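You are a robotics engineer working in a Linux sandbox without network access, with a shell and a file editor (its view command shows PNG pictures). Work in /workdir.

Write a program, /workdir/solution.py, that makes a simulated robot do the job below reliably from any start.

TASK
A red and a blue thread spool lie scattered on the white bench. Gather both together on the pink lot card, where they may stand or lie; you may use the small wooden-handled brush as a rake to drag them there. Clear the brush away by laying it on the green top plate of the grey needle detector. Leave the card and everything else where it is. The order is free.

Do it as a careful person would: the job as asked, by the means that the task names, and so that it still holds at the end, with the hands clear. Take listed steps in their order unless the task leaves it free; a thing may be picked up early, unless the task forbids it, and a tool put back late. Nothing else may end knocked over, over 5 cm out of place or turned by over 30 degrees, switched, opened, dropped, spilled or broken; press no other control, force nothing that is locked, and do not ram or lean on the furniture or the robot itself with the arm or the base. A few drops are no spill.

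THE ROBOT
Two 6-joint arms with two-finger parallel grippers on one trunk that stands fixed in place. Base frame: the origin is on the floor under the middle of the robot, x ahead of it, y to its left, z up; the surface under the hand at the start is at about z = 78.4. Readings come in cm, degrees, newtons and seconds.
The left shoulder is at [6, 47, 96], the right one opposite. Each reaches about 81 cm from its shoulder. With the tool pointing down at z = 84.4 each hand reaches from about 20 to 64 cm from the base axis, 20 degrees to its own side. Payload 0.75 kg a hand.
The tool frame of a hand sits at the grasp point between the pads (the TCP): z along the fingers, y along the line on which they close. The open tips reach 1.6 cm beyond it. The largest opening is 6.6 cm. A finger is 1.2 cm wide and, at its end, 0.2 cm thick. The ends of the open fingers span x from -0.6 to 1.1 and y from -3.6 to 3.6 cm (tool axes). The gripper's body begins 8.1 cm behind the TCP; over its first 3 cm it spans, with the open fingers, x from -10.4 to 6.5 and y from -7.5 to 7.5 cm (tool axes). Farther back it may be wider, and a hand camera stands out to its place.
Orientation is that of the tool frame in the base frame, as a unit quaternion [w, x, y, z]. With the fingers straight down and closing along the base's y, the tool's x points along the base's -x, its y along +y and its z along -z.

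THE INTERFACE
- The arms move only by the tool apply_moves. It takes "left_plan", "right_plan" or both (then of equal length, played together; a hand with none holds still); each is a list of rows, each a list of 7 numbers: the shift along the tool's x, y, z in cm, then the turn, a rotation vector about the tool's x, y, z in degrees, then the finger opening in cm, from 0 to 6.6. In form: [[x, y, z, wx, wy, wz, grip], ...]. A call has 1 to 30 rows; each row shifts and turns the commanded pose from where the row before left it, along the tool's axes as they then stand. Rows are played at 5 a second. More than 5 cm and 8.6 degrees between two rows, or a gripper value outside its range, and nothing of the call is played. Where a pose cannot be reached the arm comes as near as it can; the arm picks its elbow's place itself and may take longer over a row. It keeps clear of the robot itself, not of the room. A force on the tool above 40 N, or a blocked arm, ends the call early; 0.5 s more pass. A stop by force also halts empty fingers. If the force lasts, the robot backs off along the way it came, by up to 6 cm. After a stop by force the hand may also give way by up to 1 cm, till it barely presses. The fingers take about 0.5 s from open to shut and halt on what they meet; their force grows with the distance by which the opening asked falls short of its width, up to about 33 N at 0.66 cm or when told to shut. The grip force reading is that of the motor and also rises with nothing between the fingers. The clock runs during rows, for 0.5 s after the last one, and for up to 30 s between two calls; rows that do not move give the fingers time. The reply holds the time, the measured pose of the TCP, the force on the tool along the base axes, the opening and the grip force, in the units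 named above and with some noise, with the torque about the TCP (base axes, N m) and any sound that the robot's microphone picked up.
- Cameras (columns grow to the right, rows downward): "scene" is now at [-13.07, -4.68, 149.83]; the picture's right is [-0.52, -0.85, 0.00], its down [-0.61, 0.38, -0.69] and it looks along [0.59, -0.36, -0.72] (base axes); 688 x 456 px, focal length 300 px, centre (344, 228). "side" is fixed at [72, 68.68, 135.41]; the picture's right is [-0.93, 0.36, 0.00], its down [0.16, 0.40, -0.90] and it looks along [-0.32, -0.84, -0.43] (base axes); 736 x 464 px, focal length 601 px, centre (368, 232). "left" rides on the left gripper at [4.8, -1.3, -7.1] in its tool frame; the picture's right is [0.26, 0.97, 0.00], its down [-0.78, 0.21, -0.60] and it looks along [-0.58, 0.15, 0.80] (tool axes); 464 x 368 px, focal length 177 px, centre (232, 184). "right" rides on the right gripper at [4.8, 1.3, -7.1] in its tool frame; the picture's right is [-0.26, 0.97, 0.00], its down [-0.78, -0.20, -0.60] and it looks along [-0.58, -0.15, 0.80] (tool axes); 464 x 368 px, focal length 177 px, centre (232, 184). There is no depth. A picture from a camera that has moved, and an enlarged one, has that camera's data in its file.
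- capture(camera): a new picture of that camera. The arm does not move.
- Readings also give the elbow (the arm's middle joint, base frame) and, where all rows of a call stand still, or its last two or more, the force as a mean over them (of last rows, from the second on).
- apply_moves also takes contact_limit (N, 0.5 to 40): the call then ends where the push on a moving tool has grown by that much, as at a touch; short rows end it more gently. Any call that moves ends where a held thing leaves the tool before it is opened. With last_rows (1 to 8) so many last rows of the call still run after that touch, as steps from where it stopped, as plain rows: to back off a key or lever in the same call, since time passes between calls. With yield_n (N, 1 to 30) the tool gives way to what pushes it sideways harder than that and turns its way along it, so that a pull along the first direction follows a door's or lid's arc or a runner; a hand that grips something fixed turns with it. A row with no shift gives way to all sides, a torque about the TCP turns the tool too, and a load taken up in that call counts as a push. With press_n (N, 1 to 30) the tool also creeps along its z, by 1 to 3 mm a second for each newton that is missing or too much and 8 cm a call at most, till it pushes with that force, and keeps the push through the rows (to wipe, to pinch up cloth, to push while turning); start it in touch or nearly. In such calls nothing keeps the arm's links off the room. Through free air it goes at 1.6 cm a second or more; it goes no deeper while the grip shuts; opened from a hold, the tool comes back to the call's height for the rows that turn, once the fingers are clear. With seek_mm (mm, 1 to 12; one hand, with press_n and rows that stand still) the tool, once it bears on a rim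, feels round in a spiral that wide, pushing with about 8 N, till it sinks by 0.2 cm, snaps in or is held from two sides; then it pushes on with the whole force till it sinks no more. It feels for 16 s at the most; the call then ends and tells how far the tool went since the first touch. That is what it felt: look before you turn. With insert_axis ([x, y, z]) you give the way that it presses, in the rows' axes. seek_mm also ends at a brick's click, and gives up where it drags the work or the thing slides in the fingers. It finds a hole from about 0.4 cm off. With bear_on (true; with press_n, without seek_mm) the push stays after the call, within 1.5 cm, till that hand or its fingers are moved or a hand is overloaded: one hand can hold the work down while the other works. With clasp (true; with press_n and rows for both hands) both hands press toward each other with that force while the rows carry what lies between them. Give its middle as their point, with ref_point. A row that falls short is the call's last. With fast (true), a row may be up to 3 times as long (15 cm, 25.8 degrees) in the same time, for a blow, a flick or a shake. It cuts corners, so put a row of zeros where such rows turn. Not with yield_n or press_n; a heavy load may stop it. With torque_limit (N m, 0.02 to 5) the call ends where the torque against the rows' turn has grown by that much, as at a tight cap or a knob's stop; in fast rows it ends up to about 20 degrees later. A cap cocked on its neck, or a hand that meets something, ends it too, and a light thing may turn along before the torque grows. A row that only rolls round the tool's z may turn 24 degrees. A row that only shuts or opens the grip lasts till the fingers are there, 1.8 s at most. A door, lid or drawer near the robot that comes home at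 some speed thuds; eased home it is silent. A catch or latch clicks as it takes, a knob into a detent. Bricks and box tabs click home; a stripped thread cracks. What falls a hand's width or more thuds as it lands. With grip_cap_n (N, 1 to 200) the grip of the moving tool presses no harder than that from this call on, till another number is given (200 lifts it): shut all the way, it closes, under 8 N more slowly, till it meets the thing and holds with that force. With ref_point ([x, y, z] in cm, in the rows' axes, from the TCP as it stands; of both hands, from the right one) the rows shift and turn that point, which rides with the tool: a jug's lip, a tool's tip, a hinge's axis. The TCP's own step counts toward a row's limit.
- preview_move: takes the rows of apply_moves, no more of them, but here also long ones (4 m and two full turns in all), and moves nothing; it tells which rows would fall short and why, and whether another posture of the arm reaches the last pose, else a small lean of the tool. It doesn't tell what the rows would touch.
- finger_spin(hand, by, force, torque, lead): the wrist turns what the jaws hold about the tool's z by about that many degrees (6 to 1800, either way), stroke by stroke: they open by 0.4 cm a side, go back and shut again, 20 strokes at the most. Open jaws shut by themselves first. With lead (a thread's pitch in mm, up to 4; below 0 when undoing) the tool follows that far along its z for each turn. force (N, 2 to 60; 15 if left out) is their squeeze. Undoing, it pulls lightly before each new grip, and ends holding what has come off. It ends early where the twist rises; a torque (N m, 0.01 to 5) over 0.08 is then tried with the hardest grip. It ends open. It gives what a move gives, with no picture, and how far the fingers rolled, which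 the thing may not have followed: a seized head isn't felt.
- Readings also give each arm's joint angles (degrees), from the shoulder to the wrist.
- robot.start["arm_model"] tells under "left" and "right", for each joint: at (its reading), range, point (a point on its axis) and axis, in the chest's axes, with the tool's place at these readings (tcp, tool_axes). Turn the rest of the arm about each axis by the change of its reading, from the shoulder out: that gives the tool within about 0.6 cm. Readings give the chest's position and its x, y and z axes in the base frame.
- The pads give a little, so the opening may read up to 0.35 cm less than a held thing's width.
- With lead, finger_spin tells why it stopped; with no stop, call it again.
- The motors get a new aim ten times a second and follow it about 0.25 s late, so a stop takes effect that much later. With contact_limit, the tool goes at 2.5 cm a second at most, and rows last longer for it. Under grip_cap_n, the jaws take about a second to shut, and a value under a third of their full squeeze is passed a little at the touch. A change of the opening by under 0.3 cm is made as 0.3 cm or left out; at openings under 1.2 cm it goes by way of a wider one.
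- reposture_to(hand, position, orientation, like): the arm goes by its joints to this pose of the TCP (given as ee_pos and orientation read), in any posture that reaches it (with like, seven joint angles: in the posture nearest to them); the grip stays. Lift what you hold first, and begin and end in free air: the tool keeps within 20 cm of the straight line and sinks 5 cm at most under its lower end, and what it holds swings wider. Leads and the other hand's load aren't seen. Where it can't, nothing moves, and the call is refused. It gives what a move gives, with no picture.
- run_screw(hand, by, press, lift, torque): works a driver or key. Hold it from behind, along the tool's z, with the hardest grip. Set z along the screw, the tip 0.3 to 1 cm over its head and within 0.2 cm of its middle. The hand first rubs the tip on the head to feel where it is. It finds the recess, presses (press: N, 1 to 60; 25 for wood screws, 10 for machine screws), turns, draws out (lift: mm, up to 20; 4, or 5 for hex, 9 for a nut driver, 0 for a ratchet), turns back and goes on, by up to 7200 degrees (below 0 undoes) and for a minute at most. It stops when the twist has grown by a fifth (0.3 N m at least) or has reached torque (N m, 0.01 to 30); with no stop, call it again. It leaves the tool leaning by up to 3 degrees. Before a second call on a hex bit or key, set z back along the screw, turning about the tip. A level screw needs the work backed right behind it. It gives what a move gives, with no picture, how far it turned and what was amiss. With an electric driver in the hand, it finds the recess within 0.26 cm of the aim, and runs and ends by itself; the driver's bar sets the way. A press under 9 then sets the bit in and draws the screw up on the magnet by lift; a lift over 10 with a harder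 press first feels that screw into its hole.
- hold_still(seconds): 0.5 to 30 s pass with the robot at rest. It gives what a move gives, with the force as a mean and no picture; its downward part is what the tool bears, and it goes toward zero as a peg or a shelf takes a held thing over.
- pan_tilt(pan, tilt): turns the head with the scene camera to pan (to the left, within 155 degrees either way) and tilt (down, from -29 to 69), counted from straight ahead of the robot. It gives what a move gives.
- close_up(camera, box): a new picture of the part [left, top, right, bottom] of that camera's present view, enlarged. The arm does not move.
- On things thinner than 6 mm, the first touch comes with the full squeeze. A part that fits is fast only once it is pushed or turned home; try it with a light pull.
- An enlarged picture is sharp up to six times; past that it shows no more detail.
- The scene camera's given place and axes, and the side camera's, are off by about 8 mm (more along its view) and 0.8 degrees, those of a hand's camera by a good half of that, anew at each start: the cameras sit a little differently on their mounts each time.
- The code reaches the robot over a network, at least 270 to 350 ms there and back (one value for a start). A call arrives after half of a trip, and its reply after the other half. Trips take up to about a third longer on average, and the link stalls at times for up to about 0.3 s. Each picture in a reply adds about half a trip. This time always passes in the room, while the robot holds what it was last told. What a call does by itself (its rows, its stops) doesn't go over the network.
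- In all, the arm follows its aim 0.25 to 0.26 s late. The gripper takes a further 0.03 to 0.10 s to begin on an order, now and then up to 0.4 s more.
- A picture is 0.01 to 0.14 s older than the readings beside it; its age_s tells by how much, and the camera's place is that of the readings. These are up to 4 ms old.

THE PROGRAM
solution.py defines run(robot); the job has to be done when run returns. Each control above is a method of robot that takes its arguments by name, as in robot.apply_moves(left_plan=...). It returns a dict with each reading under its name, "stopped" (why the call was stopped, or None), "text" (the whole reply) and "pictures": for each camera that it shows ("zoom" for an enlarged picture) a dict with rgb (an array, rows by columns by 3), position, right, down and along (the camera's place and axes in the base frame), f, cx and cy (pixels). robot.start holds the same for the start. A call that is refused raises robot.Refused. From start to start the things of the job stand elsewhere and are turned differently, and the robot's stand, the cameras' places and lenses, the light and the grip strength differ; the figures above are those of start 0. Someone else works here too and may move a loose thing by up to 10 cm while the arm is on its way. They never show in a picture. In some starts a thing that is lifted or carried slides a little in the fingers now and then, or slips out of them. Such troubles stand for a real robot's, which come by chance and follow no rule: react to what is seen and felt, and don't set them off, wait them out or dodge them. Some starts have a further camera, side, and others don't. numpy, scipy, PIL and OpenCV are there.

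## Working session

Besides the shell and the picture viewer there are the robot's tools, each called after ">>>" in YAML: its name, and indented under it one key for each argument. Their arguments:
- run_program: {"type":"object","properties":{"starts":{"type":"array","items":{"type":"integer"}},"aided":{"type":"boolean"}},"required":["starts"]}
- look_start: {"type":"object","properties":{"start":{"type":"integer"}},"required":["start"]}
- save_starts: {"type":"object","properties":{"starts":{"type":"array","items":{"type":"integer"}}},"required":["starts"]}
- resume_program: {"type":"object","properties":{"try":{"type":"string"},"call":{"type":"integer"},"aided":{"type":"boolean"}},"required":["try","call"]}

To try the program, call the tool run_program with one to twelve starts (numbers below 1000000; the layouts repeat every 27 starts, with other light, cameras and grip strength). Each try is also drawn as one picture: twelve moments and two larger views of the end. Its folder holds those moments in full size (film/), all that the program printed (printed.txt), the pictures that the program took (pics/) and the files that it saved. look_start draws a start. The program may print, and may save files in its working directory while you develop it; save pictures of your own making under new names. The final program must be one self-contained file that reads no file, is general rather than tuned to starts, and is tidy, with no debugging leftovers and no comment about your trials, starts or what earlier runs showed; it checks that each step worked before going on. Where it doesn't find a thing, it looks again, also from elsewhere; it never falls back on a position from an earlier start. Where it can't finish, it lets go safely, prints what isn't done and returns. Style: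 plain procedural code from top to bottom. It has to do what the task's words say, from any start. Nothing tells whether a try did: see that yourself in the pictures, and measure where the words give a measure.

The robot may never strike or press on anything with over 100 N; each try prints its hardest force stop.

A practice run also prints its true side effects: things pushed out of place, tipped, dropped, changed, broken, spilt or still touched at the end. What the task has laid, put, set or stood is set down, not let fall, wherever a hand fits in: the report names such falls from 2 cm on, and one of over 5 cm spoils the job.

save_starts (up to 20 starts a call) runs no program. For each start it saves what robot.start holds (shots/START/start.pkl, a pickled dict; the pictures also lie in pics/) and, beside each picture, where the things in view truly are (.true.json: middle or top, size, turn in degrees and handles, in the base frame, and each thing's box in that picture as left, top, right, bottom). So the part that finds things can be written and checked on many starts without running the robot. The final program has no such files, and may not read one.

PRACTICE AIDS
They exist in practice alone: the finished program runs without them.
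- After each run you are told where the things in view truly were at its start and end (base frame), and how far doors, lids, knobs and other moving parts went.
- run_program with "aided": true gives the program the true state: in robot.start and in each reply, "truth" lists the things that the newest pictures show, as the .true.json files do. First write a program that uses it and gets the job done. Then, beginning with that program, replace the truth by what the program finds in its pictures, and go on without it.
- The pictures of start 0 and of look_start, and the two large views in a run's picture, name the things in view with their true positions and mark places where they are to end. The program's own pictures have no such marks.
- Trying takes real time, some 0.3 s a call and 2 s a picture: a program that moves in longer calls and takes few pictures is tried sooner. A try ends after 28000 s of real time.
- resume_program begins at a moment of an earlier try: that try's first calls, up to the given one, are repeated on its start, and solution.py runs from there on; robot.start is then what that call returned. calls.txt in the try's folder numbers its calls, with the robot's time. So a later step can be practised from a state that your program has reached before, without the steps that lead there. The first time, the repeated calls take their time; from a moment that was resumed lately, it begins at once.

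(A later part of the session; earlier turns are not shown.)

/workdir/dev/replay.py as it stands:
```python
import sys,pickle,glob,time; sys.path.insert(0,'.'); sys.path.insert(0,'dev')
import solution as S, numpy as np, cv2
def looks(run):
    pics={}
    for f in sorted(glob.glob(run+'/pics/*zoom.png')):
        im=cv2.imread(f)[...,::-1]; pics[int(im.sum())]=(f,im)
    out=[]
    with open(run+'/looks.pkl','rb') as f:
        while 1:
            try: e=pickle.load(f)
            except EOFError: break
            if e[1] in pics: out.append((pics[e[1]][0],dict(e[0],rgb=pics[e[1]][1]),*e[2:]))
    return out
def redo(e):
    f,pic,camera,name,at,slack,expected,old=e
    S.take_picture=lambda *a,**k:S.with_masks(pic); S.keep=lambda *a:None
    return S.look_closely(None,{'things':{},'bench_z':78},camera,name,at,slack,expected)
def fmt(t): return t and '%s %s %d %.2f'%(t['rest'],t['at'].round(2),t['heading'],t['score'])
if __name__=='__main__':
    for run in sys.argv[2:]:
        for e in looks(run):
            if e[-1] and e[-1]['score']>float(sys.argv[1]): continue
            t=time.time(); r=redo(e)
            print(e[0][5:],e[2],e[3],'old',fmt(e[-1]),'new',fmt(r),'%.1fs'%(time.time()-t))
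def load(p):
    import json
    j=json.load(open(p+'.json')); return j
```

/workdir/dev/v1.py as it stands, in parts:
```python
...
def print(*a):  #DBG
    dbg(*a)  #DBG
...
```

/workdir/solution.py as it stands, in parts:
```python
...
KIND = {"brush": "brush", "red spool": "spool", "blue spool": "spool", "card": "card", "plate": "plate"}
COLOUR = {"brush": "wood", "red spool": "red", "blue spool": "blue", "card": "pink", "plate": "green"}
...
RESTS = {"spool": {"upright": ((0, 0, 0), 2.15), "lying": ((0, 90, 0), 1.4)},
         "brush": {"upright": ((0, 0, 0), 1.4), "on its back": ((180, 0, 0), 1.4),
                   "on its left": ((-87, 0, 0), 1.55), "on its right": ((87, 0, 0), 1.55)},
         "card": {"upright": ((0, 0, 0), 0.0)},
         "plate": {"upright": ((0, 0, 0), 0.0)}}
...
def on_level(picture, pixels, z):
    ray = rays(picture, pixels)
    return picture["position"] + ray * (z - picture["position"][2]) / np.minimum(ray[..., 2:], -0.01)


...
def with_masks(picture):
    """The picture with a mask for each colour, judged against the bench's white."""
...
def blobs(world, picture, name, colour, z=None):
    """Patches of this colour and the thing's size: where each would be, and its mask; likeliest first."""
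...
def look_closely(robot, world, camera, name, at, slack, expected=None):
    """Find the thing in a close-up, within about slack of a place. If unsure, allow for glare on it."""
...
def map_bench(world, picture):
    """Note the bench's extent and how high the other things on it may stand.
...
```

```bash
cd /workdir && cp solution.py dev/v6.py && cat > dev/fuzz.py <<'P'
import sys,traceback,warnings; sys.path.insert(0,'dev')
from replay import *
import json, collections
rng=np.random.default_rng(int(sys.argv[1])); S.keep=lambda *a:None
files=glob.glob('runs/01[6-9]_*/pics/*.png'); errs=collections.Counter(); n=0; t0=time.time(); hits=collections.Counter()
warnings.simplefilter('error')
while time.time()-t0<float(sys.argv[2]):
    f=files[rng.integers(len(files))]
    p={k:np.array(v) for k,v in json.load(open(f[:-4]+'.json')).items()}; im=cv2.imread(f)[...,::-1].copy()
    m=rng.integers(12)
    if m==0: im[:]=0
    if m==1: im[:]=255
    if m==2: im=rng.integers(0,255,im.shape).astype(np.uint8)
    if m==3: im=im[...,::-1].copy()
    if m==4: im=im[::-1].copy()
    if m==5: im=cv2.resize(cv2.imread(files[rng.integers(len(files))])[...,::-1],im.shape[1::-1])
    p['rgb']=im; name=list(S.KIND)[rng.integers(5)]
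    w={'things':{'plate':{'kind':'plate','rest':'upright','at':np.array([77,-20,86.]),'heading':90.}},'bench_z':78}
    try:
        pic=S.with_masks(p); S.take_picture=lambda *a,**k:pic
        b=S.blobs(w,pic,name,S.COLOUR[name])
        at=b[0][0] if b and rng.random()<.7 else S.on_level(pic,rng.random(2)*im.shape[1::-1]*1.4-50,79)
        rests=list(S.RESTS[S.KIND[name]])
        ex={'kind':S.KIND[name],'rest':rests[rng.integers(len(rests))],'at':at,'heading':rng.uniform(-180,180)} if rng.random()<.4 else None
        S.look_closely(None,w,'scene',name,at,3.0,ex)
        if rng.random()<.15: S.map_bench(w,pic)
    except Exception as e:
        tb=traceback.extract_tb(e.__traceback__); errs[(str(e)[:70],[f'{x.name}:{x.lineno}' for x in tb if 'solution' in x.filename][-1],int(min(m,6)))]+=1
    n+=1
print(n,*errs.items(),sep='\n')
P
(OMP_NUM_THREADS=1 python dev/fuzz.py 1 400 & OMP_NUM_THREADS=1 python dev/fuzz.py 2 400; wait)
```

```text
582
583Exception ignored in: <_io.FileIO name='runs/019_start128/pics/146_scene.json' mode='rb' closefd=True>
Traceback (most recent call last):
  File "/workdir/dev/fuzz.py", line 9, in <module>
    p={k:np.array(v) for k,v in json.load(open(f[:-4]+'.json')).items()}; im=cv2.imread(f)[...,::-1].copy()
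ResourceWarning: unclosed file <_io.TextIOWrapper name='runs/019_start128/pics/146_scene.json' mode='r' encoding='UTF-8'>
Exception ignored in: <_io.FileIO name='runs/016_start12/pics/368_zoom.json' mode='rb' closefd=True>
Traceback (most recent call last):
  File "/workdir/dev/fuzz.py", line 9, in <module>
    p={k:np.array(v) for k,v in json.load(open(f[:-4]+'.json')).items()}; im=cv2.imread(f)[...,::-1].copy()
ResourceWarning: unclosed file <_io.TextIOWrapper name='runs/016_start12/pics/368_zoom.json' mode='r' encoding='UTF-8'>
Exception ignored in: <_io.FileIO name='runs/017_start7/pics/468_scene.json' mode='rb' closefd=True>
Traceback (most recent call last):
  File "/workdir/dev/fuzz.py", line 9, in <module>
    p={k:np.array(v) for k,v in json.load(open(f[:-4]+'.json')).items()}; im=cv2.imread(f)[...,::-1].copy()
ResourceWarning: unclosed file <_io.TextIOWrapper name='runs/017_start7/pics/468_scene.json' mode='r' encoding='UTF-8'>
Exception ignored in: <_io.FileIO name='runs/018_start20/pics/106_zoom.json' mode='rb' closefd=True>
Traceback (most recent call last):
  File "/workdir/dev/fuzz.py", line 9, in <module>
    p={k:np.array(v) for k,v in json.load(open(f[:-4]+'.json')).items()}; im=cv2.imread(f)[...,::-1].copy()
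ResourceWarning: unclosed file <_io.TextIOWrapper name='runs/018_start20/pics/106_zoom.json' mode='r' encoding='UTF-8'>
Exception ignored in: <_io.FileIO name='runs/017_start3/pics/001_left.json' mode='rb' closefd=True>
Traceback (most recent call last):
  File "/workdir/dev/fuzz.py", line 9, in <module>
    p={k:np.array(v) for k,v in json.load(open(f[:-4]+'.json')).items()}; im=cv2.imread(f)[...,::-1].copy()
ResourceWarning: unclosed file <_io.TextIOWrapper name='runs/017_start3/pics/001_left.json' mode='r' encoding='UTF-8'>
Exception ignored in: <_io.FileIO name='runs/017_start119/pics/289_zoom.json' mode='rb' closefd=True>
Traceback (most recent call last):
  File "/workdir/dev/fuzz.py", line 9, in <module>
    p={k:np.array(v) for k,v in json.load(open(f[:-4]+'.json')).items()}; im=cv2.imread(f)[...,::-1].copy()
ResourceWarning: unclosed file <_io.TextIOWrapper name='runs/017_start119/pics/289_zoom.json' mode='r' encoding='UTF-8'>
Exception ignored in: <_io.FileIO name='runs/017_start7/pics/310_scene.json' mode='rb' closefd=True>
Traceback (most recent call last):
  File "/workdir/dev/fuzz.py", line 9, in <module>
    p={k:np.array(v) for k,v in json.load(open(f[:-4]+'.json')).items()}; im=cv2.imread(f)[...,::-1].copy()
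ResourceWarning: unclosed file <_io.TextIOWrapper name='runs/017_start7/pics/310_scene.json' mode='r' encoding='UTF-8'>
Exception ignored in: <_io.FileIO name='runs/018_start20/pics/085_zoom.json' mode='rb' closefd=True>
Traceback (most recent call last):
  File "/workdir/dev/fuzz.py", line 9, in <module>
    p={k:np.array(v) for k,v in json.load(open(f[:-4]+'.json')).items()}; im=cv2.imread(f)[...,::-1].copy()
ResourceWarning: unclosed file <_io.TextIOWrapper name='runs/018_start20/pics/085_zoom.json' mode='r' encoding='UTF-8'>
Exception ignored in: <_io.FileIO name='runs/016_start118/pics/006_scene.json' mode='rb' closefd=True>
Traceback (most recent call last):
  File "/workdir/dev/fuzz.py", line 9, in <module>
    p={k:np.array(v) for k,v in json.load(open(f[:-4]+'.json')).items()}; im=cv2.imread(f)[...,::-1].copy()
ResourceWarning: unclosed file <_io.TextIOWrapper name='runs/016_start118/pics/006_scene.json' mode='r' encoding='UTF-8'>
Exception ignored in: <_io.FileIO name='runs/018_start14/pics/229_zoom.json' mode='rb' closefd=True>
Traceback (most recent call last):
  File "/workdir/dev/fuzz.py", line 9, in <module>
    p={k:np.array(v) for k,v in json.load(open(f[:-4]+'.json')).items()}; im=cv2.imread(f)[...,::-1].copy()
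ResourceWarning: unclosed file <_io.TextIOWrapper name='runs/018_start14/pics/229_zoom.json' mode='r' encoding='UTF-8'>
Exception ignored in: <_io.FileIO name='runs/017_start16/pics/000_right.json' mode='rb' closefd=True>
Traceback (most recent call last):
  File "/workdir/dev/fuzz.py", line 9, in <module>
    p={k:np.array(v) for k,v in json.load(open(f[:-4]+'.json')).items()}; im=cv2.imread(f)[...,::-1].copy()
ResourceWarning: unclosed file <_io.TextIOWrapper name='runs/017_start16/pics/000_right.json' mode='r' encoding='UTF-8'>
Exception ignored in: <_io.FileIO name='runs/017_start119/pics/359_scene.json' mode='rb' closefd=True>
Traceback (most recent call last):
  File "/workdir/dev/fuzz.py", line 9, in <module>
    p={k:np.array(v) for k,v in json.load(open(f[:-4]+'.json')).items()}; im=cv2.imread(f)[...,::-1].copy()
ResourceWarning: unclosed file <_io.TextIOWrapper name='runs/017_start119/pics/359_scene.json' mode='r' encoding='UTF-8'>
Exception ignored in: <_io.FileIO name='runs/017_start119/pics/301_zoom.json' mode='rb' closefd=True>
Traceback (most recent call last):
  File "/workdir/dev/fuzz.py", line 9, in <module>
    p={k:np.array(v) for k,v in json.load(open(f[:-4]+'.json')).items()}; im=cv2.imread(f)[...,::-1].copy()
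ResourceWarning: unclosed file <_io.TextIOWrapper name='runs/017_start119/pics/301_zoom.json' mode='r' encoding='UTF-8'>
Exception ignored in: <_io.FileIO name='runs/017_start7/pics/511_zoom.json' mode='rb' closefd=True>
Traceback (most recent call last):
  File "/workdir/dev/fuzz.py", line 9, in <module>
    p={k:np.array(v) for k,v in json.load(open(f[:-4]+'.json')).items()}; im=cv2.imread(f)[...,::-1].copy()
ResourceWarning: unclosed file <_io.TextIOWrapper name='runs/017_start7/pics/511_zoom.json' mode='r' encoding='UTF-8'>
Exception ignored in: <_io.FileIO name='runs/016_start12/pics/557_zoom.json' mode='rb' closefd=True>
Traceback (most recent call last):
  File "/workdir/dev/fuzz.py", line 9, in <module>
    p={k:np.array(v) for k,v in json.load(open(f[:-4]+'.json')).items()}; im=cv2.imread(f)[...,::-1].copy()
ResourceWarning: unclosed file <_io.TextIOWrapper name='runs/016_start12/pics/557_zoom.json' mode='r' encoding='UTF-8'>
Exception ignored in: <_io.FileIO name='runs/017_start7/pics/114_scene.json' mode='rb' closefd=True>
Traceback (most recent call last):
  File "/workdir/dev/fuzz.py", line 9, in <module>
    p={k:np.array(v) for k,v in json.load(open(f[:-4]+'.json')).items()}; im=cv2.imread(f)[...,::-1].copy()
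ResourceWarning: unclosed file <_io.TextIOWrapper name='runs/017_start7/pics/114_scene.json' mode='r' encoding='UTF-8'>
Exception ignored in: <_io.FileIO name='runs/016_start21/pics/000_side.json' mode='rb' closefd=True>
Traceback (most recent call last):
  File "/workdir/dev/fuzz.py", line 9, in <module>
    p={k:np.array(v) for k,v in json.load(open(f[:-4]+'.json')).items()}; im=cv2.imread(f)[...,::-1].copy()
ResourceWarning: unclosed file <_io.TextIOWrapper name='runs/016_start21/pics/000_side.json' mode='r' encoding='UTF-8'>
Exception ignored in: <_io.FileIO name='runs/018_start20/pics/106_zoom.json' mode='rb' closefd=True>
Traceback (most recent call last):
  File "/workdir/dev/fuzz.py", line 9, in <module>
    p={k:np.array(v) for k,v in json.load(open(f[:-4]+'.json')).items()}; im=cv2.imread(f)[...,::-1].copy()
ResourceWarning: unclosed file <_io.TextIOWrapper name='runs/018_start20/pics/106_zoom.json' mode='r' encoding='UTF-8'>
Exception ignored in: <_io.FileIO name='runs/018_start14/pics/258_zoom.json' mode='rb' closefd=True>
Traceback (most recent call last):
  File "/workdir/dev/fuzz.py", line 9, in <module>
    p={k:np.array(v) for k,v in json.load(open(f[:-4]+'.json')).items()}; im=cv2.imread(f)[...,::-1].copy()
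ResourceWarning: unclosed file <_io.TextIOWrapper name='runs/018_start14/pics/258_zoom.json' mode='r' encoding='UTF-8'>
Exception ignored in: <_io.FileIO name='runs/019_start127/pics/141_zoom.json' mode='rb' closefd=True>
Traceback (most recent call last):
  File "/workdir/dev/fuzz.py", line 9, in <module>
    p={k:np.array(v) for k,v in json.load(open(f[:-4]+'.json')).items()}; im=cv2.imread(f)[...,::-1].copy()
ResourceWarning: unclosed file <_io.TextIOWrapper name='runs/019_start127/pics/141_zoom.json' mode='r' encoding='UTF-8'>
Exception ignored in: <_io.FileIO name='runs/017_start7/pics/258_zoom.json' mode='rb' closefd=True>
Traceback (most recent call last):
  File "/workdir/dev/fuzz.py", line 9, in <module>
    p={k:np.array(v) for k,v in json.load(open(f[:-4]+'.json')).items()}; im=cv2.imread(f)[...,::-1].copy()
ResourceWarning: unclosed file <_io.TextIOWrapper name='runs/017_start7/pics/258_zoom.json' mode='r' encoding='UTF-8'>
Exception ignored in: <_io.FileIO name='runs/016_start16/pics/875_zoom.json' mode='rb' closefd=True>
Traceback (most recent call last):
  File "/workdir/dev/fuzz.py", line 9, in <module>
    p={k:np.array(v) for k,v in json.load(open(f[:-4]+'.json')).items()}; im=cv2.imread(f)[...,::-1].copy()
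ResourceWarning: unclosed file <_io.TextIOWrapper name='runs/016_start16/pics/875_zoom.json' mode='r' encoding='UTF-8'>
Exception ignored in: <_io.FileIO name='runs/018_start20/pics/125_scene.json' mode='rb' closefd=True>
Traceback (most recent call last):
  File "/workdir/dev/fuzz.py", line 9, in <module>
    p={k:np.array(v) for k,v in json.load(open(f[:-4]+'.json')).items()}; im=cv2.imread(f)[...,::-1].copy()
ResourceWarning: unclosed file <_io.TextIOWrapper name='runs/018_start20/pics/125_scene.json' mode='r' encoding='UTF-8'>
Exception ignored in: <_io.FileIO name='runs/017_start7/pics/590_zoom.json' mode='rb' closefd=True>
Traceback (most recent call last):
  File "/workdir/dev/fuzz.py", line 9, in <module>
    p={k:np.array(v) for k,v in json.load(open(f[:-4]+'.json')).items()}; im=cv2.imread(f)[...,::-1].copy()
ResourceWarning: unclosed file <_io.TextIOWrapper name='runs/017_start7/pics/590_zoom.json' mode='r' encoding='UTF-8'>
Exception ignored in: <_io.FileIO name='runs/017_start7/pics/757_zoom.json' mode='rb' closefd=True>
Traceback (most recent call last):
  File "/workdir/dev/fuzz.py", line 9, in <module>
    p={k:np.array(v) for k,v in json.load(open(f[:-4]+'.json')).items()}; im=cv2.imread(f)[...,::-1].copy()
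ResourceWarning: unclosed file <_io.TextIOWrapper name='runs/017_start7/pics/757_zoom.json' mode='r' encoding='UTF-8'>
Exception ignored in: <_io.FileIO name='runs/016_start118/pics/113_zoom.json' mode='rb' closefd=True>
Traceback (most recent call last):
  File "/workdir/dev/fuzz.py", line 9, in <module>
    p={k:np.array(v) for k,v in json.load(open(f[:-4]+'.json')).items()}; im=cv2.imread(f)[...,::-1].copy()
ResourceWarning: unclosed file <_io.TextIOWrapper name='runs/016_start118/pics/113_zoom.json' mode='r' encoding='UTF-8'>
Exception ignored in: <_io.FileIO name='runs/016_start7/pics/000_scene.json' mode='rb' closefd=True>
Traceback (most recent call last):
  File "/workdir/dev/fuzz.py", line 9, in <module>
    p={k:np.array(v) for k,v in json.load(open(f[:-4]+'.json')).items()}; im=cv2.imread(f)[...,::-1].copy()
ResourceWarning: unclosed file <_io.TextIOWrapper name='runs/016_start7/pics/000_scene.json' mode='r' encoding='UTF-8'>
Exception ignored in: <_io.FileIO name='runs/019_start127/pics/098_zoom.json' mode='rb' closefd=True>
Traceback (most recent call last):
  File "/workdir/dev/fuzz.py", line 9, in <module>
    p={k:np.array(v) for k,v in json.load(open(f[:-4]+'.json')).items()}; im=cv2.imread(f)[...,::-1].copy()
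ResourceWarning: unclosed file <_io.TextIOWrapper name='runs/019_start127/pics/098_zoom.json' mode='r' encoding='UTF-8'>
Exception ignored in: <_io.FileIO name='runs/017_start7/pics/671_zoom.json' mode='rb' closefd=True>
Traceback (most recent call last):
  File "/workdir/dev/fuzz.py", line 9, in <module>
    p={k:np.array(v) for k,v in json.load(open(f[:-4]+'.json')).items()}; im=cv2.imread(f)[...,::-1].copy()
ResourceWarning: unclosed file <_io.TextIOWrapper name='runs/017_start7/pics/671_zoom.json' mode='r' encoding='UTF-8'>
Exception ignored in: <_io.FileIO name='runs/016_start12/pics/175_zoom.json' mode='rb' closefd=True>
Traceback (most recent call last):
  File "/workdir/dev/fuzz.py", line 9, in <module>
    p={k:np.array(v) for k,v in json.load(open(f[:-4]+'.json')).items()}; im=cv2.imread(f)[...,::-1].copy()
ResourceWarning: unclosed file <_io.TextIOWrapper name='runs/016_start12/pics/175_zoom.json' mode='r' encoding='UTF-8'>
Exception ignored in: <_io.FileIO name='runs/017_start3/pics/114_zoom.json' mode='rb' closefd=True>
Traceback (most recent call last):
  File "/workdir/dev/fuzz.py", line 9, in <module>
    p={k:np.array(v) for k,v in json.load(open(f[:-4]+'.json')).items()}; im=cv2.imread(f)[...,::-1].copy()
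ResourceWarning: unclosed file <_io.TextIOWrapper name='runs/017_start3/pics/114_zoom.json' mode='r' encoding='UTF-8'>
Exception ignored in: <_io.FileIO name='runs/017_start7/pics/519_zoom.json' mode='rb' closefd=True>
Traceback (most recent call last):
  File "/workdir/dev/fuzz.py", line 9, in <module>
    p={k:np.array(v) for k,v in json.load(open(f[:-4]+'.json')).items()}; im=cv2.imread(f)[...,::-1].copy()
ResourceWarning: unclosed file <_io.TextIOWrapper name='runs/017_start7/pics/519_zoom.json' mode='r' encoding='UTF-8'>
Exception ignored in: <_io.FileIO name='runs/017_start7/pics/416_zoom.json' mode='rb' closefd=True>
Traceback (most recent call last):
  File "/workdir/dev/fuzz.py", line 9, in <module>
    p={k:np.array(v) for k,v in json.load(open(f[:-4]+'.json')).items()}; im=cv2.imread(f)[...,::-1].copy()
ResourceWarning: unclosed file <_io.TextIOWrapper name='runs/017_start7/pics/416_zoom.json' mode='r' encoding='UTF-8'>
Exception ignored in: <_io.FileIO name='runs/017_start119/pics/325_zoom.json' mode='rb' closefd=True>
Traceback (most recent call last):
  File "/workdir/dev/fuzz.py", line 9, in <module>
    p={k:np.array(v) for k,v in json.load(open(f[:-4]+'.json')).items()}; im=cv2.imread(f)[...,::-1].copy()
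ResourceWarning: unclosed file <_io.TextIOWrapper name='runs/017_start119/pics/325_zoom.json' mode='r' encoding='UTF-8'>
Exception ignored in: <_io.FileIO name='runs/017_start7/pics/711_zoom.json' mode='rb' closefd=True>
Traceback (most recent call last):
  File "/workdir/dev/fuzz.py", line 9, in <module>
    p={k:np.array(v) for k,v in json.load(open(f[:-4]+'.json')).items()}; im=cv2.imread(f)[...,::-1].copy()
ResourceWarning: unclosed file <_io.TextIOWrapper name='runs/017_start7/pics/711_zoom.json' mode='r' encoding='UTF-8'>
Exception ignored in: <_io.FileIO name='runs/019_start127/pics/055_zoom.json' mode='rb' closefd=True>
Traceback (most recent call last):
  File "/workdir/dev/fuzz.py", line 9, in <module>
    p={k:np.array(v) for k,v in json.load(open(f[:-4]+'.json')).items()}; im=cv2.imread(f)[...,::-1].copy()
ResourceWarning: unclosed file <_io.TextIOWrapper name='runs/019_start127/pics/055_zoom.json' mode='r' encoding='UTF-8'>
Exception ignored in: <_io.FileIO name='runs/018_start20/pics/120_zoom.json' mode='rb' closefd=True>
< truncated lines 182-5646 >
..._io.FileIO name='runs/017_start9/pics/055_zoom.json' mode='rb' closefd=True>
Traceback (most recent call last):
  File "/workdir/dev/fuzz.py", line 9, in <module>
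    p={k:np.array(v) for k,v in json.load(open(f[:-4]+'.json')).items()}; im=cv2.imread(f)[...,::-1].copy()
ResourceWarning: unclosed file <_io.TextIOWrapper name='runs/017_start9/pics/055_zoom.json' mode='r' encoding='UTF-8'>
Exception ignored in: <_io.FileIO name='runs/017_start7/pics/202_left.json' mode='rb' closefd=True>
Traceback (most recent call last):
  File "/workdir/dev/fuzz.py", line 9, in <module>
    p={k:np.array(v) for k,v in json.load(open(f[:-4]+'.json')).items()}; im=cv2.imread(f)[...,::-1].copy()
ResourceWarning: unclosed file <_io.TextIOWrapper name='runs/017_start7/pics/202_left.json' mode='r' encoding='UTF-8'>
Exception ignored in: <_io.FileIO name='runs/017_start16/pics/000_scene.json' mode='rb' closefd=True>
Traceback (most recent call last):
  File "/workdir/dev/fuzz.py", line 9, in <module>
    p={k:np.array(v) for k,v in json.load(open(f[:-4]+'.json')).items()}; im=cv2.imread(f)[...,::-1].copy()
ResourceWarning: unclosed file <_io.TextIOWrapper name='runs/017_start16/pics/000_scene.json' mode='r' encoding='UTF-8'>
Exception ignored in: <_io.FileIO name='runs/016_start21/pics/245_scene.json' mode='rb' closefd=True>
Traceback (most recent call last):
  File "/workdir/dev/fuzz.py", line 9, in <module>
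    p={k:np.array(v) for k,v in json.load(open(f[:-4]+'.json')).items()}; im=cv2.imread(f)[...,::-1].copy()
ResourceWarning: unclosed file <_io.TextIOWrapper name='runs/016_start21/pics/245_scene.json' mode='r' encoding='UTF-8'>
Exception ignored in: <_io.FileIO name='runs/017_start119/pics/210_scene.json' mode='rb' closefd=True>
Traceback (most recent call last):
  File "/workdir/dev/fuzz.py", line 9, in <module>
    p={k:np.array(v) for k,v in json.load(open(f[:-4]+'.json')).items()}; im=cv2.imread(f)[...,::-1].copy()
ResourceWarning: unclosed file <_io.TextIOWrapper name='runs/017_start119/pics/210_scene.json' mode='r' encoding='UTF-8'>
Exception ignored in: <_io.FileIO name='runs/016_start21/pics/169_zoom.json' mode='rb' closefd=True>
Traceback (most recent call last):
  File "/workdir/dev/fuzz.py", line 9, in <module>
    p={k:np.array(v) for k,v in json.load(open(f[:-4]+'.json')).items()}; im=cv2.imread(f)[...,::-1].copy()
ResourceWarning: unclosed file <_io.TextIOWrapper name='runs/016_start21/pics/169_zoom.json' mode='r' encoding='UTF-8'>
Exception ignored in: <_io.FileIO name='runs/016_start7/pics/033_scene.json' mode='rb' closefd=True>
Traceback (most recent call last):
  File "/workdir/dev/fuzz.py", line 9, in <module>
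    p={k:np.array(v) for k,v in json.load(open(f[:-4]+'.json')).items()}; im=cv2.imread(f)[...,::-1].copy()
ResourceWarning: unclosed file <_io.TextIOWrapper name='runs/016_start7/pics/033_scene.json' mode='r' encoding='UTF-8'>
Exception ignored in: <_io.FileIO name='runs/016_start16/pics/074_scene.json' mode='rb' closefd=True>
Traceback (most recent call last):
  File "/workdir/dev/fuzz.py", line 9, in <module>
    p={k:np.array(v) for k,v in json.load(open(f[:-4]+'.json')).items()}; im=cv2.imread(f)[...,::-1].copy()
ResourceWarning: unclosed file <_io.TextIOWrapper name='runs/016_start16/pics/074_scene.json' mode='r' encoding='UTF-8'>
Exception ignored in: <_io.FileIO name='runs/018_start14/pics/468_zoom.json' mode='rb' closefd=True>
Traceback (most recent call last):
  File "/workdir/dev/fuzz.py", line 9, in <module>
    p={k:np.array(v) for k,v in json.load(open(f[:-4]+'.json')).items()}; im=cv2.imread(f)[...,::-1].copy()
ResourceWarning: unclosed file <_io.TextIOWrapper name='runs/018_start14/pics/468_zoom.json' mode='r' encoding='UTF-8'>
Exception ignored in: <_io.FileIO name='runs/016_start7/pics/215_zoom.json' mode='rb' closefd=True>
Traceback (most recent call last):
  File "/workdir/dev/fuzz.py", line 9, in <module>
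    p={k:np.array(v) for k,v in json.load(open(f[:-4]+'.json')).items()}; im=cv2.imread(f)[...,::-1].copy()
ResourceWarning: unclosed file <_io.TextIOWrapper name='runs/016_start7/pics/215_zoom.json' mode='r' encoding='UTF-8'>
Exception ignored in: <_io.FileIO name='runs/017_start12/pics/364_zoom.json' mode='rb' closefd=True>
Traceback (most recent call last):
  File "/workdir/dev/fuzz.py", line 9, in <module>
    p={k:np.array(v) for k,v in json.load(open(f[:-4]+'.json')).items()}; im=cv2.imread(f)[...,::-1].copy()
ResourceWarning: unclosed file <_io.TextIOWrapper name='runs/017_start12/pics/364_zoom.json' mode='r' encoding='UTF-8'>
Exception ignored in: <_io.FileIO name='runs/017_start119/pics/351_scene.json' mode='rb' closefd=True>
Traceback (most recent call last):
  File "/workdir/dev/fuzz.py", line 9, in <module>
    p={k:np.array(v) for k,v in json.load(open(f[:-4]+'.json')).items()}; im=cv2.imread(f)[...,::-1].copy()
ResourceWarning: unclosed file <_io.TextIOWrapper name='runs/017_start119/pics/351_scene.json' mode='r' encoding='UTF-8'>
Exception ignored in: <_io.FileIO name='runs/017_start7/pics/260_zoom.json' mode='rb' closefd=True>
Traceback (most recent call last):
  File "/workdir/dev/fuzz.py", line 9, in <module>
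    p={k:np.array(v) for k,v in json.load(open(f[:-4]+'.json')).items()}; im=cv2.imread(f)[...,::-1].copy()
ResourceWarning: unclosed file <_io.TextIOWrapper name='runs/017_start7/pics/260_zoom.json' mode='r' encoding='UTF-8'>
Exception ignored in: <_io.FileIO name='runs/018_start20/pics/050_zoom.json' mode='rb' closefd=True>
Traceback (most recent call last):
  File "/workdir/dev/fuzz.py", line 9, in <module>
    p={k:np.array(v) for k,v in json.load(open(f[:-4]+'.json')).items()}; im=cv2.imread(f)[...,::-1].copy()
ResourceWarning: unclosed file <_io.TextIOWrapper name='runs/018_start20/pics/050_zoom.json' mode='r' encoding='UTF-8'>
Exception ignored in: <_io.FileIO name='runs/016_start16/pics/815_zoom.json' mode='rb' closefd=True>
Traceback (most recent call last):
  File "/workdir/dev/fuzz.py", line 9, in <module>
    p={k:np.array(v) for k,v in json.load(open(f[:-4]+'.json')).items()}; im=cv2.imread(f)[...,::-1].copy()
ResourceWarning: unclosed file <_io.TextIOWrapper name='runs/016_start16/pics/815_zoom.json' mode='r' encoding='UTF-8'>
Exception ignored in: <_io.FileIO name='runs/016_start16/pics/237_zoom.json' mode='rb' closefd=True>
Traceback (most recent call last):
  File "/workdir/dev/fuzz.py", line 9, in <module>
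    p={k:np.array(v) for k,v in json.load(open(f[:-4]+'.json')).items()}; im=cv2.imread(f)[...,::-1].copy()
ResourceWarning: unclosed file <_io.TextIOWrapper name='runs/016_start16/pics/237_zoom.json' mode='r' encoding='UTF-8'>
Exception ignored in: <_io.FileIO name='runs/017_start119/pics/297_zoom.json' mode='rb' closefd=True>
Traceback (most recent call last):
  File "/workdir/dev/fuzz.py", line 9, in <module>
    p={k:np.array(v) for k,v in json.load(open(f[:-4]+'.json')).items()}; im=cv2.imread(f)[...,::-1].copy()
ResourceWarning: unclosed file <_io.TextIOWrapper name='runs/017_start119/pics/297_zoom.json' mode='r' encoding='UTF-8'>
Exception ignored in: <_io.FileIO name='runs/016_start21/pics/104_right.json' mode='rb' closefd=True>
Traceback (most recent call last):
  File "/workdir/dev/fuzz.py", line 9, in <module>
    p={k:np.array(v) for k,v in json.load(open(f[:-4]+'.json')).items()}; im=cv2.imread(f)[...,::-1].copy()
ResourceWarning: unclosed file <_io.TextIOWrapper name='runs/016_start21/pics/104_right.json' mode='r' encoding='UTF-8'>
Exception ignored in: <_io.FileIO name='runs/018_start16/pics/009_zoom.json' mode='rb' closefd=True>
Traceback (most recent call last):
  File "/workdir/dev/fuzz.py", line 9, in <module>
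    p={k:np.array(v) for k,v in json.load(open(f[:-4]+'.json')).items()}; im=cv2.imread(f)[...,::-1].copy()
ResourceWarning: unclosed file <_io.TextIOWrapper name='runs/018_start16/pics/009_zoom.json' mode='r' encoding='UTF-8'>
Exception ignored in: <_io.FileIO name='runs/019_start128/pics/081_zoom.json' mode='rb' closefd=True>
Traceback (most recent call last):
  File "/workdir/dev/fuzz.py", line 9, in <module>
    p={k:np.array(v) for k,v in json.load(open(f[:-4]+'.json')).items()}; im=cv2.imread(f)[...,::-1].copy()
ResourceWarning: unclosed file <_io.TextIOWrapper name='runs/019_start128/pics/081_zoom.json' mode='r' encoding='UTF-8'>
Exception ignored in: <_io.FileIO name='runs/017_start119/pics/140_zoom.json' mode='rb' closefd=True>
Traceback (most recent call last):
  File "/workdir/dev/fuzz.py", line 9, in <module>
    p={k:np.array(v) for k,v in json.load(open(f[:-4]+'.json')).items()}; im=cv2.imread(f)[...,::-1].copy()
ResourceWarning: unclosed file <_io.TextIOWrapper name='runs/017_start119/pics/140_zoom.json' mode='r' encoding='UTF-8'>
Exception ignored in: <_io.FileIO name='runs/018_start5/pics/196_zoom.json' mode='rb' closefd=True>
Traceback (most recent call last):
  File "/workdir/dev/fuzz.py", line 9, in <module>
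    p={k:np.array(v) for k,v in json.load(open(f[:-4]+'.json')).items()}; im=cv2.imread(f)[...,::-1].copy()
ResourceWarning: unclosed file <_io.TextIOWrapper name='runs/018_start5/pics/196_zoom.json' mode='r' encoding='UTF-8'>
Exception ignored in: <_io.FileIO name='runs/017_start7/pics/189_zoom.json' mode='rb' closefd=True>
Traceback (most recent call last):
  File "/workdir/dev/fuzz.py", line 9, in <module>
    p={k:np.array(v) for k,v in json.load(open(f[:-4]+'.json')).items()}; im=cv2.imread(f)[...,::-1].copy()
ResourceWarning: unclosed file <_io.TextIOWrapper name='runs/017_start7/pics/189_zoom.json' mode='r' encoding='UTF-8'>
Exception ignored in: <_io.FileIO name='runs/016_start12/pics/346_scene.json' mode='rb' closefd=True>
Traceback (most recent call last):
  File "/workdir/dev/fuzz.py", line 9, in <module>
    p={k:np.array(v) for k,v in json.load(open(f[:-4]+'.json')).items()}; im=cv2.imread(f)[...,::-1].copy()
ResourceWarning: unclosed file <_io.TextIOWrapper name='runs/016_start12/pics/346_scene.json' mode='r' encoding='UTF-8'>
Exception ignored in: <_io.FileIO name='runs/016_start21/pics/050_zoom.json' mode='rb' closefd=True>
Traceback (most recent call last):
  File "/workdir/dev/fuzz.py", line 9, in <module>
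    p={k:np.array(v) for k,v in json.load(open(f[:-4]+'.json')).items()}; im=cv2.imread(f)[...,::-1].copy()
ResourceWarning: unclosed file <_io.TextIOWrapper name='runs/016_start21/pics/050_zoom.json' mode='r' encoding='UTF-8'>
Exception ignored in: <_io.FileIO name='runs/017_start16/pics/129_zoom.json' mode='rb' closefd=True>
Traceback (most recent call last):
  File "/workdir/dev/fuzz.py", line 9, in <module>
    p={k:np.array(v) for k,v in json.load(open(f[:-4]+'.json')).items()}; im=cv2.imread(f)[...,::-1].copy()
ResourceWarning: unclosed file <_io.TextIOWrapper name='runs/017_start16/pics/129_zoom.json' mode='r' encoding='UTF-8'>
Exception ignored in: <_io.FileIO name='runs/018_start5/pics/225_zoom.json' mode='rb' closefd=True>
Traceback (most recent call last):
  File "/workdir/dev/fuzz.py", line 9, in <module>
    p={k:np.array(v) for k,v in json.load(open(f[:-4]+'.json')).items()}; im=cv2.imread(f)[...,::-1].copy()
ResourceWarning: unclosed file <_io.TextIOWrapper name='runs/018_start5/pics/225_zoom.json' mode='r' encoding='UTF-8'>
Exception ignored in: <_io.FileIO name='runs/016_start21/pics/294_zoom.json' mode='rb' closefd=True>
Traceback (most recent call last):
  File "/workdir/dev/fuzz.py", line 9, in <module>
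    p={k:np.array(v) for k,v in json.load(open(f[:-4]+'.json')).items()}; im=cv2.imread(f)[...,::-1].copy()
ResourceWarning: unclosed file <_io.TextIOWrapper name='runs/016_start21/pics/294_zoom.json' mode='r' encoding='UTF-8'>
Exception ignored in: <_io.FileIO name='runs/016_start16/pics/157_zoom.json' mode='rb' closefd=True>
Traceback (most recent call last):
  File "/workdir/dev/fuzz.py", line 9, in <module>
    p={k:np.array(v) for k,v in json.load(open(f[:-4]+'.json')).items()}; im=cv2.imread(f)[...,::-1].copy()
ResourceWarning: unclosed file <_io.TextIOWrapper name='runs/016_start16/pics/157_zoom.json' mode='r' encoding='UTF-8'>
Exception ignored in: <_io.FileIO name='runs/018_start9/pics/281_zoom.json' mode='rb' closefd=True>
Traceback (most recent call last):
  File "/workdir/dev/fuzz.py", line 9, in <module>
    p={k:np.array(v) for k,v in json.load(open(f[:-4]+'.json')).items()}; im=cv2.imread(f)[...,::-1].copy()
ResourceWarning: unclosed file <_io.TextIOWrapper name='runs/018_start9/pics/281_zoom.json' mode='r' encoding='UTF-8'>
Exception ignored in: <_io.FileIO name='runs/019_start128/pics/000_right.json' mode='rb' closefd=True>
Traceback (most recent call last):
  File "/workdir/dev/fuzz.py", line 9, in <module>
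    p={k:np.array(v) for k,v in json.load(open(f[:-4]+'.json')).items()}; im=cv2.imread(f)[...,::-1].copy()
ResourceWarning: unclosed file <_io.TextIOWrapper name='runs/019_start128/pics/000_right.json' mode='r' encoding='UTF-8'>
Exception ignored in: <_io.FileIO name='runs/017_start12/pics/283_zoom.json' mode='rb' closefd=True>
Traceback (most recent call last):
  File "/workdir/dev/fuzz.py", line 9, in <module>
    p={k:np.array(v) for k,v in json.load(open(f[:-4]+'.json')).items()}; im=cv2.imread(f)[...,::-1].copy()
ResourceWarning: unclosed file <_io.TextIOWrapper name='runs/017_start12/pics/283_zoom.json' mode='r' encoding='UTF-8'>
Exception ignored in: <_io.FileIO name='runs/019_start121/pics/118_zoom.json' mode='rb' closefd=True>
Traceback (most recent call last):
  File "/workdir/dev/fuzz.py", line 9, in <module>
    p={k:np.array(v) for k,v in json.load(open(f[:-4]+'.json')).items()}; im=cv2.imread(f)[...,::-1].copy()
ResourceWarning: unclosed file <_io.TextIOWrapper name='runs/019_start121/pics/118_zoom.json' mode='r' encoding='UTF-8'>
Exception ignored in: <_io.FileIO name='runs/019_start126/pics/127_zoom.json' mode='rb' closefd=True>
Traceback (most recent call last):
  File "/workdir/dev/fuzz.py", line 9, in <module>
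    p={k:np.array(v) for k,v in json.load(open(f[:-4]+'.json')).items()}; im=cv2.imread(f)[...,::-1].copy()
ResourceWarning: unclosed file <_io.TextIOWrapper name='runs/019_start126/pics/127_zoom.json' mode='r' encoding='UTF-8'>
Exception ignored in: <_io.FileIO name='runs/017_start119/pics/475_scene.json' mode='rb' closefd=True>
Traceback (most recent call last):
  File "/workdir/dev/fuzz.py", line 9, in <module>
    p={k:np.array(v) for k,v in json.load(open(f[:-4]+'.json')).items()}; im=cv2.imread(f)[...,::-1].copy()
ResourceWarning: unclosed file <_io.TextIOWrapper name='runs/017_start119/pics/475_scene.json' mode='r' encoding='UTF-8'>
Exception ignored in: <_io.FileIO name='runs/019_start129/pics/003_right.json' mode='rb' closefd=True>
Traceback (most recent call last):
  File "/workdir/dev/fuzz.py", line 9, in <module>
    p={k:np.array(v) for k,v in json.load(open(f[:-4]+'.json')).items()}; im=cv2.imread(f)[...,::-1].copy()
ResourceWarning: unclosed file <_io.TextIOWrapper name='runs/019_start129/pics/003_right.json' mode='r' encoding='UTF-8'>
```

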